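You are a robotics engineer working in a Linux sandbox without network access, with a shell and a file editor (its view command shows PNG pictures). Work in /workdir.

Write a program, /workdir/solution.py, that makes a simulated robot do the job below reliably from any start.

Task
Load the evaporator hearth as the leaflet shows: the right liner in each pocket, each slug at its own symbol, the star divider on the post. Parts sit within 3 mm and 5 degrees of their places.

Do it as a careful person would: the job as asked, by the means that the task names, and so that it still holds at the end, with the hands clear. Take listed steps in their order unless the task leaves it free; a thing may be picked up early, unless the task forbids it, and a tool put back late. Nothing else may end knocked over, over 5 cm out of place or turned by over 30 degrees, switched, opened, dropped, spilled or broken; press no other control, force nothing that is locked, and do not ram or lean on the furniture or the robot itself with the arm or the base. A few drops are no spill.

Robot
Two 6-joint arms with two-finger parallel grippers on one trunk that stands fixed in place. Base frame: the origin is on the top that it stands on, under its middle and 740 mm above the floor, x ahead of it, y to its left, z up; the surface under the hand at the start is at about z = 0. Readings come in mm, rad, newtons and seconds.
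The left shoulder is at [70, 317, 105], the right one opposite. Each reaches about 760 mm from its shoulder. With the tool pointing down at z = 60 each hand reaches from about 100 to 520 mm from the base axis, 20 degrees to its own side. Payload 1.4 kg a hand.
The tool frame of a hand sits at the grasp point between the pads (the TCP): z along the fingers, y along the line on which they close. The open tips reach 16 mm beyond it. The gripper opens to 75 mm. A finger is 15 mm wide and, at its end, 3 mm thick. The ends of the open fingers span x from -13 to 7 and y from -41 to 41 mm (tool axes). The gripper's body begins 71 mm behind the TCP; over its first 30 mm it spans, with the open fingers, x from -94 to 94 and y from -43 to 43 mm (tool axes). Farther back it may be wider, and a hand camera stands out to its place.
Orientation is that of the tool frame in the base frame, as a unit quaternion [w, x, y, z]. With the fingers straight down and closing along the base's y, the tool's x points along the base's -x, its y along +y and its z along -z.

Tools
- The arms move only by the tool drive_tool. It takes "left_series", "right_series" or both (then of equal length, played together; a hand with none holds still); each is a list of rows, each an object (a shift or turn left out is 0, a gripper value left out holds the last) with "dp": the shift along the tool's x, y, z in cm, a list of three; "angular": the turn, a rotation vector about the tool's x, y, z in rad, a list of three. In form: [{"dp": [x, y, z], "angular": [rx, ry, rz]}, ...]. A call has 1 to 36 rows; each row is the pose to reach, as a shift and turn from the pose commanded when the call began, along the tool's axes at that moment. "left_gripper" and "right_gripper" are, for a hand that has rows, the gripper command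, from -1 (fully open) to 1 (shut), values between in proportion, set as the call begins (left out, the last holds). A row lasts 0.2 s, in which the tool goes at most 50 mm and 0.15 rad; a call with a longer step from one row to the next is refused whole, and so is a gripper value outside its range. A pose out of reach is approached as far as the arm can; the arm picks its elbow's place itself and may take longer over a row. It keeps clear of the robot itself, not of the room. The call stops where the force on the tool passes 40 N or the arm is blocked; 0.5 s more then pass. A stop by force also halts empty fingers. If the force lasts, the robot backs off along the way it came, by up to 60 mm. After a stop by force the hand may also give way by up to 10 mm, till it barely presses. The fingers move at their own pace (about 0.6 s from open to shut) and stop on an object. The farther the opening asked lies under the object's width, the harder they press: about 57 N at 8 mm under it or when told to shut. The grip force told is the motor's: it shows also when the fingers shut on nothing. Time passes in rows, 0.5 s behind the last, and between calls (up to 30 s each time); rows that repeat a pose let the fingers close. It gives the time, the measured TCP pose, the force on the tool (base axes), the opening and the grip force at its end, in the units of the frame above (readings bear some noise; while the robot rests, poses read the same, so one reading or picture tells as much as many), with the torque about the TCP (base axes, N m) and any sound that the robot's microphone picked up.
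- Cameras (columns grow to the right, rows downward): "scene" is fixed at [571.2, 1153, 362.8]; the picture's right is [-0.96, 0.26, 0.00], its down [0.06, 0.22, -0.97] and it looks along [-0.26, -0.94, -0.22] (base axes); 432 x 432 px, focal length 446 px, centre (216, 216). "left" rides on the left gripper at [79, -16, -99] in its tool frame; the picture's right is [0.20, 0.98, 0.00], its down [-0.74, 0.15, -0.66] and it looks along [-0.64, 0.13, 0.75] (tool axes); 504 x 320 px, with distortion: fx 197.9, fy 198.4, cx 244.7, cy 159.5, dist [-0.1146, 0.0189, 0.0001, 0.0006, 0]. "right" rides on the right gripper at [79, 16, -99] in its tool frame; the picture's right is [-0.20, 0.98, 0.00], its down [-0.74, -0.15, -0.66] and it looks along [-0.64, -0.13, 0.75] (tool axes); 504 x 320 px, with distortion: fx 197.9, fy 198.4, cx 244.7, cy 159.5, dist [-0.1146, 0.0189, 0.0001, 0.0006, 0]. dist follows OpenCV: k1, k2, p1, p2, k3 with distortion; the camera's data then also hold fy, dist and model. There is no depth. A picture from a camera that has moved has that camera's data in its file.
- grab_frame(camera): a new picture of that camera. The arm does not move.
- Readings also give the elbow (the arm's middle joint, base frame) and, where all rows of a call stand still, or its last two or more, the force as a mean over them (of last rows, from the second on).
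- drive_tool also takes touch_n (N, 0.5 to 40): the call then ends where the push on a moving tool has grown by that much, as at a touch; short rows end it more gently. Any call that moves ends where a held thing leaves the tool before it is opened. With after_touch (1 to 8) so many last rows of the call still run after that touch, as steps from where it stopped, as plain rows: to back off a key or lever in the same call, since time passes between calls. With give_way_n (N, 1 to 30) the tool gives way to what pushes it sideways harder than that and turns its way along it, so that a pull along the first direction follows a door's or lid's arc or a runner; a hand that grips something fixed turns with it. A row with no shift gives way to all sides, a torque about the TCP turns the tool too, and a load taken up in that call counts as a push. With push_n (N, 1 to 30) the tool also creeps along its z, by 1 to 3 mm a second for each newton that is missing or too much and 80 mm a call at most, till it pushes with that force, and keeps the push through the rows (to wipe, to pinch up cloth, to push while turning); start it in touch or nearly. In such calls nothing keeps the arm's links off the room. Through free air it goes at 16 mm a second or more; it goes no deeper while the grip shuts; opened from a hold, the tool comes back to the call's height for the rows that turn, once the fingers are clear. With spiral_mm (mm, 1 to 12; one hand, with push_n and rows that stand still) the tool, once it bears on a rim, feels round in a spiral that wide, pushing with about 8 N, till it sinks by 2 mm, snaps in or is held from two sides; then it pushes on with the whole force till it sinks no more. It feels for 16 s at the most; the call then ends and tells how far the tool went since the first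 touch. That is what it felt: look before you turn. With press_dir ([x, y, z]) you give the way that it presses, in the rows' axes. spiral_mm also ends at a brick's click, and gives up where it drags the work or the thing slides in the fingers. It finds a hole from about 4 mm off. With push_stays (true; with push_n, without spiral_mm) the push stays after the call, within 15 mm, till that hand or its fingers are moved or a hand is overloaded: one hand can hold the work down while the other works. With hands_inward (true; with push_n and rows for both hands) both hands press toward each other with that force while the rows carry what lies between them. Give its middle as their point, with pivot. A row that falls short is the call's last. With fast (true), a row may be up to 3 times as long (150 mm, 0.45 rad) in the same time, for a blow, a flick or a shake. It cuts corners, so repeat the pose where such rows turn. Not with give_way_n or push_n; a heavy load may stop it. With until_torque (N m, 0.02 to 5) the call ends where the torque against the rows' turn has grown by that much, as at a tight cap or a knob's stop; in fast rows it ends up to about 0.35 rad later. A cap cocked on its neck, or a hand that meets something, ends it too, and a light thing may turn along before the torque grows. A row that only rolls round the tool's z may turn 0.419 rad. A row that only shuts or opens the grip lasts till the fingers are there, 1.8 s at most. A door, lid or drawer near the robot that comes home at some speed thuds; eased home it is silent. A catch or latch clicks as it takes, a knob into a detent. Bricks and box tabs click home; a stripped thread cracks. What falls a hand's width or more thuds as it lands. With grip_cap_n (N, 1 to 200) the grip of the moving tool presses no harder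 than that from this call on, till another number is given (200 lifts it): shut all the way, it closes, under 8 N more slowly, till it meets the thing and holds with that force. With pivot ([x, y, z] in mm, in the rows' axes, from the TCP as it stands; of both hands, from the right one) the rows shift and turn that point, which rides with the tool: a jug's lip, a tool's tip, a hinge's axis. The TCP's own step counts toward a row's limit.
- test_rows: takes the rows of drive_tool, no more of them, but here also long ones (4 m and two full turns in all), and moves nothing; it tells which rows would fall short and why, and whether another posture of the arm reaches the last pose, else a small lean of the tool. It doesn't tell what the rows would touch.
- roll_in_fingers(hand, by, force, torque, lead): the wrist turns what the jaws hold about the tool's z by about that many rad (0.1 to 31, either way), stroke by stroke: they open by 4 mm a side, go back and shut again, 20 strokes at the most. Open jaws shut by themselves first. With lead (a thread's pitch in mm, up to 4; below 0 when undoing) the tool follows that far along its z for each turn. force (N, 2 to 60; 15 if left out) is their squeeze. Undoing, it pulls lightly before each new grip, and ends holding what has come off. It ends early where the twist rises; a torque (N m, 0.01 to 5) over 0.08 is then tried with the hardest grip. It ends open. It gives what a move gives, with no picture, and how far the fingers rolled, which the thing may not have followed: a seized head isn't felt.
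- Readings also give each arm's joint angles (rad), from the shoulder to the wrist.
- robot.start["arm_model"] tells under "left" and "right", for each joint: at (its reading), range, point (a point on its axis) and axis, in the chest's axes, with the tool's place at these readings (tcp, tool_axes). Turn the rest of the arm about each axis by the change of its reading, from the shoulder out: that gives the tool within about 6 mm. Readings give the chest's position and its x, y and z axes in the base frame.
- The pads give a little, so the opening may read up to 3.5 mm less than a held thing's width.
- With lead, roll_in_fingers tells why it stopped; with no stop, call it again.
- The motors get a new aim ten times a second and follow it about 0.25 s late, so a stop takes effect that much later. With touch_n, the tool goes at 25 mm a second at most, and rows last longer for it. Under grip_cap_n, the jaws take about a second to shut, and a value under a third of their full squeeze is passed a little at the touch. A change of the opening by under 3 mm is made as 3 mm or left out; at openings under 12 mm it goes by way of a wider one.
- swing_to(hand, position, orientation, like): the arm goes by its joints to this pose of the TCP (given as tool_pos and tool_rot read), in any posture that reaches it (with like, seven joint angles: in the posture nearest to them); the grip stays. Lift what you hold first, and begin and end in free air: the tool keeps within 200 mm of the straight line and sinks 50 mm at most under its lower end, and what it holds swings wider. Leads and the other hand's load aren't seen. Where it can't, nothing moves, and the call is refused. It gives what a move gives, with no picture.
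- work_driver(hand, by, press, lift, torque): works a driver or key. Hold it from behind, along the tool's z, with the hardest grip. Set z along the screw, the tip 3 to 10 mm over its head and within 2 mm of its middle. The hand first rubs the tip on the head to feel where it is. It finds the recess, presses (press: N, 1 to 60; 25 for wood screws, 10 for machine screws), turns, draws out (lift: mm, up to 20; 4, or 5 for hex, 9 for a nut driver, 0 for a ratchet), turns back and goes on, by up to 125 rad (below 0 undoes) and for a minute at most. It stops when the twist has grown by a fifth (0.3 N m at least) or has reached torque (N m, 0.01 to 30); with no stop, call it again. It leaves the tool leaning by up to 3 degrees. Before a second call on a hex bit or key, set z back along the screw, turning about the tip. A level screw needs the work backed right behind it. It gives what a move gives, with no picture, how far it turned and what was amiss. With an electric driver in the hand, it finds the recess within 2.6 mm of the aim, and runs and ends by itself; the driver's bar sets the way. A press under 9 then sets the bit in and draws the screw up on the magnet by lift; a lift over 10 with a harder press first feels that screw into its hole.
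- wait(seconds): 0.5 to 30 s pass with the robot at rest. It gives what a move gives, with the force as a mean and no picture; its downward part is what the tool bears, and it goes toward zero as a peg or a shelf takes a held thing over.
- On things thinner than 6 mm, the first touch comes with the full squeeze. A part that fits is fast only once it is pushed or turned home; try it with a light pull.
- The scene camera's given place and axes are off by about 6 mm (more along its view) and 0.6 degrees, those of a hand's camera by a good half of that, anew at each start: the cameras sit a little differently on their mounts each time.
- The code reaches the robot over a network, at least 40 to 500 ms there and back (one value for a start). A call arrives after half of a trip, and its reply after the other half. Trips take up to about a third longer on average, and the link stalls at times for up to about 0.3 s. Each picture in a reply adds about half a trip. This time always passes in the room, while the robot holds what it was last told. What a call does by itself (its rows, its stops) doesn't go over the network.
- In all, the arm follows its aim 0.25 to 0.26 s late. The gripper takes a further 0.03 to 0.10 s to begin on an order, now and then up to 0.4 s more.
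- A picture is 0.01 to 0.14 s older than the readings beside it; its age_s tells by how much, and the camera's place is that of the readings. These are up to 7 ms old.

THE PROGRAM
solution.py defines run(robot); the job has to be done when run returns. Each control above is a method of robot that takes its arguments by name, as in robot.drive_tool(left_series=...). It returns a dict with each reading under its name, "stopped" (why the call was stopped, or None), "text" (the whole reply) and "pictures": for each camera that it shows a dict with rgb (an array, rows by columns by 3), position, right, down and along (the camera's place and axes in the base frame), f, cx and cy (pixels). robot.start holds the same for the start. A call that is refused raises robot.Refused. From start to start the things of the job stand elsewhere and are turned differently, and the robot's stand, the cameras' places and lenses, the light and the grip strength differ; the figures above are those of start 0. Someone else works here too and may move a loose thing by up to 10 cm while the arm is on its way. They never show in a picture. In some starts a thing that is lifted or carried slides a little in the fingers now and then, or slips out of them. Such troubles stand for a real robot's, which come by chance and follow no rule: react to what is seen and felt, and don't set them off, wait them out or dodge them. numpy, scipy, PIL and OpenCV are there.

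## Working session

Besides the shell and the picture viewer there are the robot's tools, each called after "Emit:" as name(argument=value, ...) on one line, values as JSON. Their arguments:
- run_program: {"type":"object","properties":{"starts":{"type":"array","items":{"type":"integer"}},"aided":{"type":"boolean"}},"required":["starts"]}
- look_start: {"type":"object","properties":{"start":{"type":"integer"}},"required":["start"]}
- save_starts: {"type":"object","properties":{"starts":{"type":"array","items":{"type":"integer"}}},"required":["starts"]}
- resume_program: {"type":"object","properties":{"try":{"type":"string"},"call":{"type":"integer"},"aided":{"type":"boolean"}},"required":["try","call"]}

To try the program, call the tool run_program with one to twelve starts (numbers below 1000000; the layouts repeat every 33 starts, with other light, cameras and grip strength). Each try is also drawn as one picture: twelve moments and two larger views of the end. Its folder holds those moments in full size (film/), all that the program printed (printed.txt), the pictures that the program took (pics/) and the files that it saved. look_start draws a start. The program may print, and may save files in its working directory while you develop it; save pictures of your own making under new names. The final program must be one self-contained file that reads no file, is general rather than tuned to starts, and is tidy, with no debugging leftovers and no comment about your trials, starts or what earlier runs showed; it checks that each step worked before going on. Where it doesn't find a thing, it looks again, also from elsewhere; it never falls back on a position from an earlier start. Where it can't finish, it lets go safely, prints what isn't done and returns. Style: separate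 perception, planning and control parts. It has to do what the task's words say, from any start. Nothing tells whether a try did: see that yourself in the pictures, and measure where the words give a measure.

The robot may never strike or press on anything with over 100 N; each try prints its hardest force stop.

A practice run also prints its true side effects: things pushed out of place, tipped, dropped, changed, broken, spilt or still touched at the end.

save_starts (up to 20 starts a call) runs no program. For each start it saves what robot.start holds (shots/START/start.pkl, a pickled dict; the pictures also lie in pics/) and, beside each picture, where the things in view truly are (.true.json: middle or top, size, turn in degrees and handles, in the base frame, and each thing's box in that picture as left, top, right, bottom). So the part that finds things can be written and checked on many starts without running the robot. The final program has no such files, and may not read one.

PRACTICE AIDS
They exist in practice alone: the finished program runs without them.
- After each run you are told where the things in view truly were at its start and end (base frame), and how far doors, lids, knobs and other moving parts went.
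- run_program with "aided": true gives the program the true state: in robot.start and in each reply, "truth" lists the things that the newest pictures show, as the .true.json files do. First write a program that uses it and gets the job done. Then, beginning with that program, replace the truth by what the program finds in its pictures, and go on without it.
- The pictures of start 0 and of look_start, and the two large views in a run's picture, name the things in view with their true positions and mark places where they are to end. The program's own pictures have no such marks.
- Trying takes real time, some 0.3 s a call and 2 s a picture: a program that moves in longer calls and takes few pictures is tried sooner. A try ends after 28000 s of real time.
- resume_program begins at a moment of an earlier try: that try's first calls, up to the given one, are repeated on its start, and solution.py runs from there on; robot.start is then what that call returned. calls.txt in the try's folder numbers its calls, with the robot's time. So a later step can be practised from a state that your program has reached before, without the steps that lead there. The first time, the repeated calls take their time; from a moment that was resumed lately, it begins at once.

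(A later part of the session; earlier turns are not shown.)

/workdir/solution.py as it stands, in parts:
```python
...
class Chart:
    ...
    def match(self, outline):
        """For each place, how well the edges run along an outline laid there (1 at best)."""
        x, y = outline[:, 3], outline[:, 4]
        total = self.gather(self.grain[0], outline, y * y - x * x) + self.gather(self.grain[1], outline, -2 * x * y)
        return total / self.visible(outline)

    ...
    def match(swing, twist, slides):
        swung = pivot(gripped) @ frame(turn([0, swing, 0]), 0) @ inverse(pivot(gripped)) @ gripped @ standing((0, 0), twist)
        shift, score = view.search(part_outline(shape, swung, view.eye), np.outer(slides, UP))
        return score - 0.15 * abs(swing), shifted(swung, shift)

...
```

View /workdir/view/a.png

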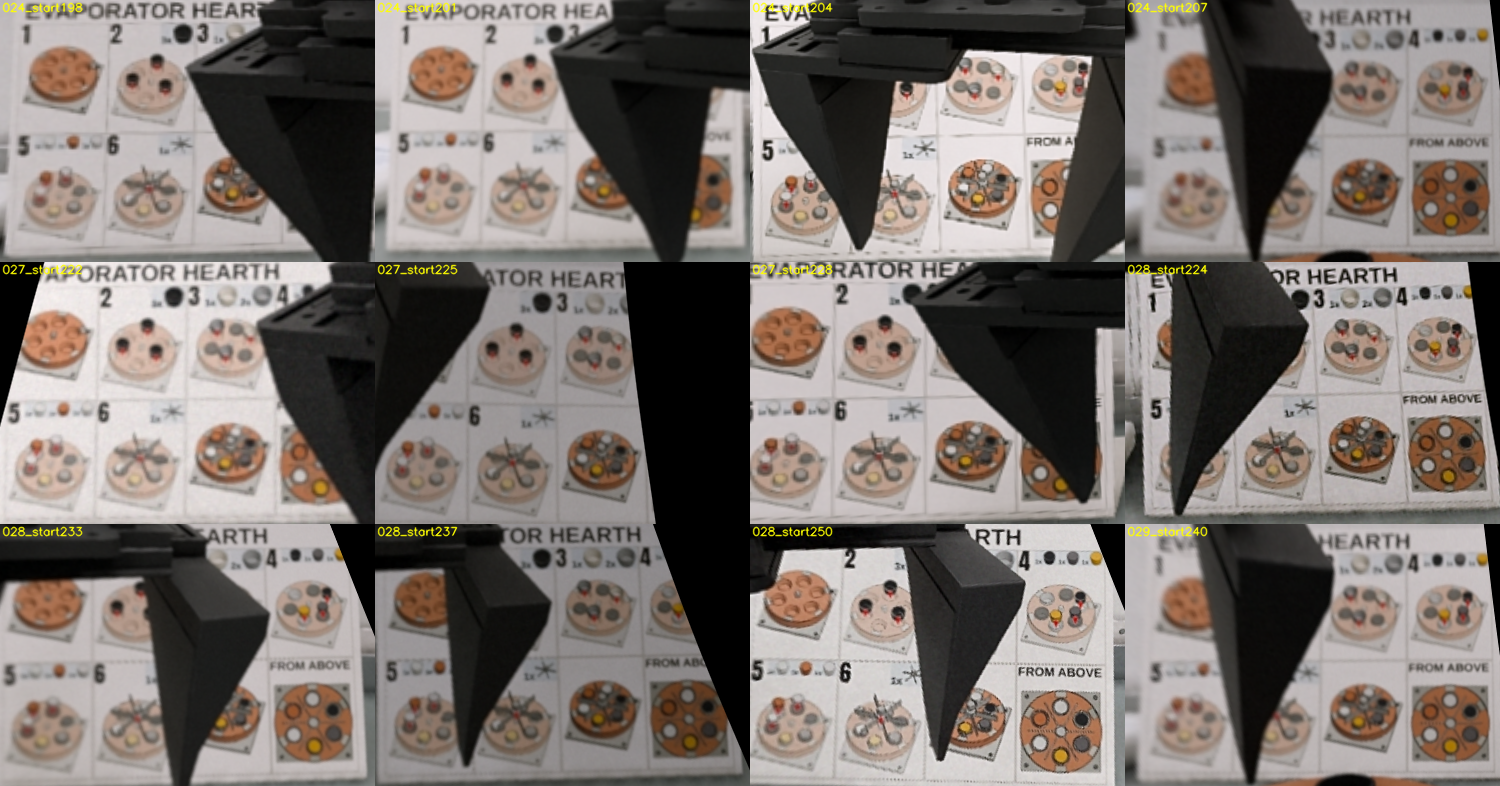

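View /workdir/runs/029_start240/film.png

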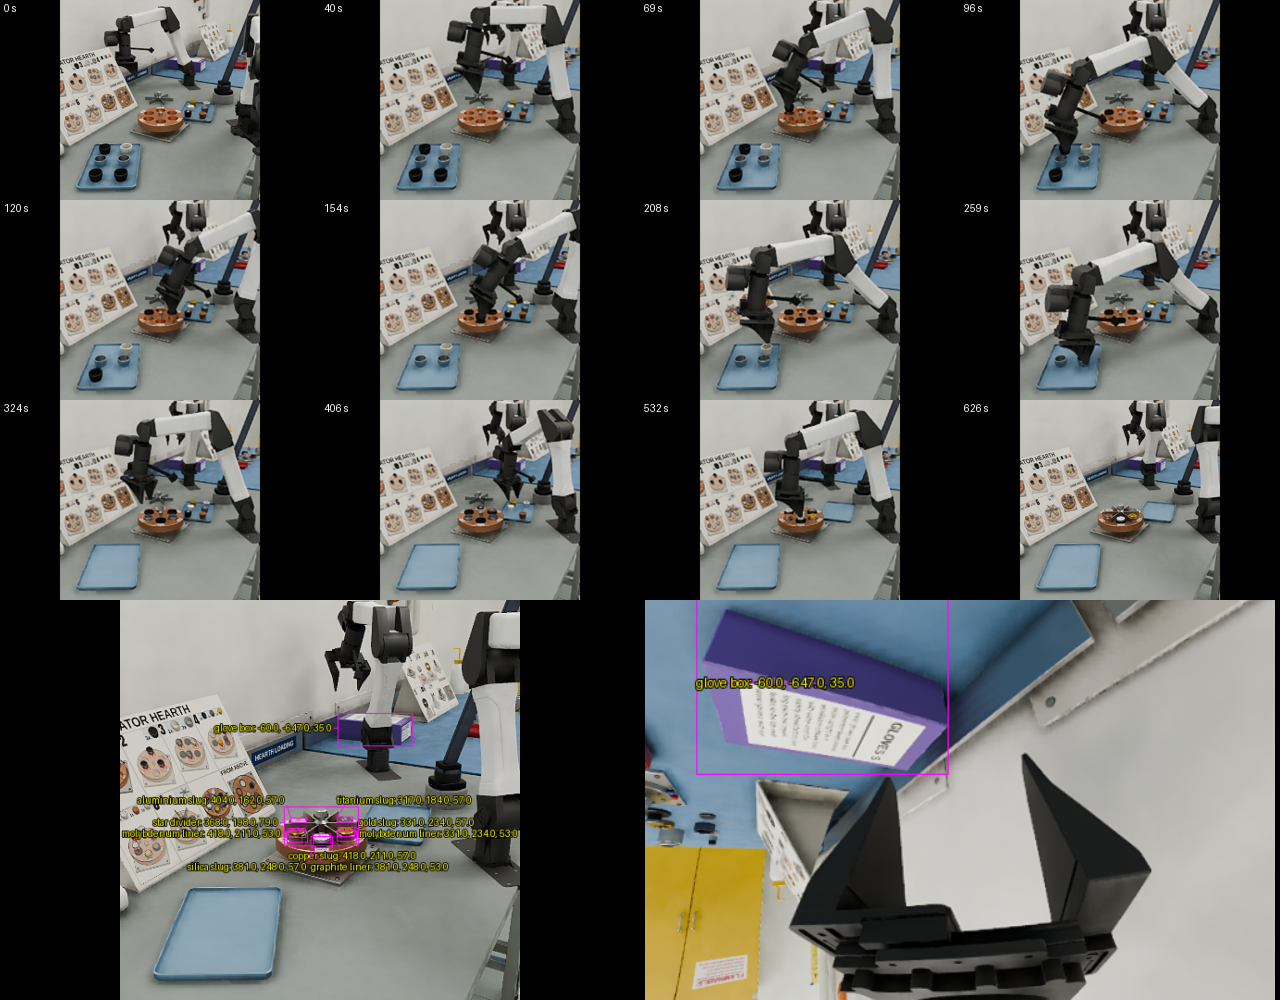

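```bash
cd /workdir; cp -r src src_v29; cat > dev/final.py <<'E'
import glob,re
s=''.join(open(f).read() for f in sorted(glob.glob('/workdir/src/*.py')))
s=''.join(l for l in s.splitlines(True) if not re.match(r'\s*(P\(|level\.fit =|read_labels\.scores|find_leaflet\.score|fix_held\.s\b)',l))
open('/workdir/solution.py','w').write(s.rstrip()+'\n')
E
python3 dev/final.py; wc -l solution.py; for n in 120 130 140; do awk -v n=$n 'length>n' solution.py | wc -l; done; grep -n '.\{121,\}' src/*.py | grep -v ' P(' | sed 's#src/##'
```

```text
2152 solution.py
43
14
2
20_hearth.py:12:    corners = np.c_[[[LABEL_OUTER, half], [LABEL_INNER, half], [LABEL_INNER, -half], [LABEL_OUTER, -half]], [HEARTH_TOP] * 4]
20_hearth.py:59:        label = hearth @ standing((LABEL_INNER + LABEL_OUTER) / 2 * direction(slot * SIXTH), slot * SIXTH + np.pi / 2, HEARTH_TOP)
22_around.py:82:        view.hide(carry(leaflet, [(side * (LEAFLET_WIDTH / 2 + 10), y, z) for side in np.linspace(-1, 1, 9) for y, z in section]))
24_parts.py:35:    index, share = np.repeat(np.arange(len(hull)), counts), np.concatenate([np.arange(1, n + 1) / (n + 1) for n in counts])
24_parts.py:71:    pose = view.fit(outline, frame(np.eye(3), middle_of(shape, pose)), [3, 3, 1e-3, 1e-5, 1e-5, spin], (2, 1.5, 1.5)).motion @ pose
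24_parts.py:76:    """The likeness and the pose of a liner or slug that lies near a place: on its side, on its top or on another one."""
24_parts.py:81:    fits = [fix_cup(view, shape, shifted(pose, shift), 2.0) for shift, _, pose in sorted(rough, key=lambda found: -found[1])[:4]]
24_parts.py:98:    """The poses of the liners or slugs that stand round a place, and of the fallen ones if asked; the clearest first."""
24_parts.py:100:    scores = chart.match(ring(shape.radius, 0.0, count=96)) * (np.linalg.norm(chart.places[..., :2] - middle, axis=2) < reach)
24_parts.py:105:        if fallen and all(likeness < 0.6 or apart(pose, standing(place)) > 1.8 * shape.radius for likeness, pose in fits):
24_parts.py:155:    corners = np.c_[[[HUB_RADIUS + 3, -half], [BLADE_REACH, -half], [BLADE_REACH, half], [HUB_RADIUS + 3, half]], [BLADE_HEIGHT] * 4]
24_parts.py:181:    (shift, _), pose = max(((view.search(moved(pose, outline), shifts), pose) for pose in turned), key=lambda found: found[0][1])
24_parts.py:202:        swung = pivot(gripped) @ frame(turn([0, swing, 0]), 0) @ inverse(pivot(gripped)) @ gripped @ standing((0, 0), twist)
24_parts.py:211:        other = best_of(match(swing, twist, np.arange(-9, 5, 0.25)) for swing, twist in itertools.product(swings, twists))
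26_load.py:74:    sound = [place for kind, place in loaded if shape_of(kind) is shape and is_seated(views, kind, seat_pose(kind, place))]
26_load.py:78:        return np.all([np.linalg.norm(places[..., :2] - pocket_place(symbol), axis=-1) > 14 for symbol in sound], axis=0)
26_load.py:84:        return np.sort([view.scores(part_outline(shape, pose, view.eye), shifts) for view in blinded], axis=0)[-2:].mean(0)
26_load.py:87:    scores = np.max([sum(view.scores(ring(shape.radius, height), places) for view in blinded) for height in (68, 74, 80, 86)], axis=0)
30_plan.py:33:        return (*self.place, self.shape.radius + 3 * np.sin(tilt_of(self.pose)), carry(self.pose, body_of(self.shape))[:, 2].max())
30_plan.py:104:            return all(apart(other.pose, part.pose) > 0.8 * BLADE_REACH for other in self.loose if other.shape is DIVIDER)
30_plan.py:124:        return [part for part in self.loose if part.shape is shape is not DIVIDER and (self.by_hearth(part) or not stands(part.pose))
30_plan.py:264:        whole, own_gap = np.vstack([bare, load]), min(own_gap, gap_between(load, arms[arms[:, 2] > 20]))  # it passes over the foot plates
30_plan.py:359:    for tilt, roll in itertools.product(np.arange(-0.45, steepest, 0.05 if upright(part.pose) else 0.1), np.arange(-1.8, 1.9, 0.3)):
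30_plan.py:362:        tips = carry(part.pose, (shape.height / 2 if lengthwise > 0.93 else shape.height - shape.bite + 4) * UP) - 4 * UP
30_plan.py:390:            room = min((np.linalg.norm(place - other.place) - other.shape.radius for other in bench.loose if other is not part), default=100)
30_plan.py:392:                options.append((min(room, 100) - np.linalg.norm(spot) - 0.8 * abs(np.linalg.norm(place - arm.chain.foot) - 300), seat))
40_arm.py:145:            rows = [{"dp": (step[:3, 3] / 10).tolist(), "angular": turn_vector(step[:3, :3]).tolist()} for step in steps]
40_arm.py:178:            aims.append(np.clip(here + lead + SLUGGISHNESS * (coming - here), self.chain.low + 0.01, self.chain.high - 0.01))
40_arm.py:207:        return (min(shape.height, 2 * shape.radius) if anyhow else 2 * shape.radius) - 5 < self.opening < 2 * shape.radius + 2
50_scout.py:139:            poses = spot_cups(view, shape, place, SCAN_REACH, lambda spot: min(bench.floor_at(spot), TRAY_FLOOR), fallen)
50_scout.py:140:            return list(filter(bench.has_room_for, (Part(kind_of(view, shape, pose) or shape.name, pose) for pose in poses)))
50_scout.py:143:            return np.linalg.norm(part.place - place) < 0.7 * SCAN_REACH and view.colours(carry(part.pose, body_of(shape))[None])[1].all()
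50_scout.py:170:            fits += [fix_cup(view, shape, standing(part.place, 0.0, floor), slack), fix_fallen(view, shape, middle_of(shape, part.pose), floor, 26.0)]
50_scout.py:192:        """From over the hearth, looks whether the parts of some steps sit in their places, else whether they lie on it."""
50_scout.py:209:        """Notes where on the hearth the liners or the slugs of some steps are, which don't show clearly in their places."""
50_scout.py:216:            offset = np.inf if pose is None else np.linalg.norm(middle_of(shape, pose) - middle_of(shape, seat)) + 6 * tilt_of(pose)
60_job.py:36:        require(arm.holds(shape, part in bench.astray(shape)), f"the fingers closed to {arm.opening:.0f} mm on the {part.kind}")
60_job.py:38:            part.pose = tipped(shape, middle_of(shape, part.pose), np.pi / 2, np.arctan2(arm.pose[1, 1], arm.pose[0, 1]))
60_job.py:198:        if missing and shape in bench.upset and (bench.by_hearth(astray[0]) if astray else bench.outside("hearth", place) < 0):
60_job.py:199:            handler.inspect([next(step for step in bench.pending() if step[0] == kind) for kind in missing] + bench.on_top())
60_job.py:228:        handler, _ = cheapest([(np.linalg.norm(part.place - handler.arm.chain.foot) / 100, handler) for handler in handlers],
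60_job.py:248:            free = rest is not None and plan_path(arm, bench, shifted(bench.pose_of(seat) @ rest, HOVER * UP) @ inverse(load.pose))
60_job.py:252:        seat, _ = cheapest([((seat.holder != load.shape.name) + apart(bench.pose_of(seat), arm.pose) / 200, seat) for seat in seats], cost)
```

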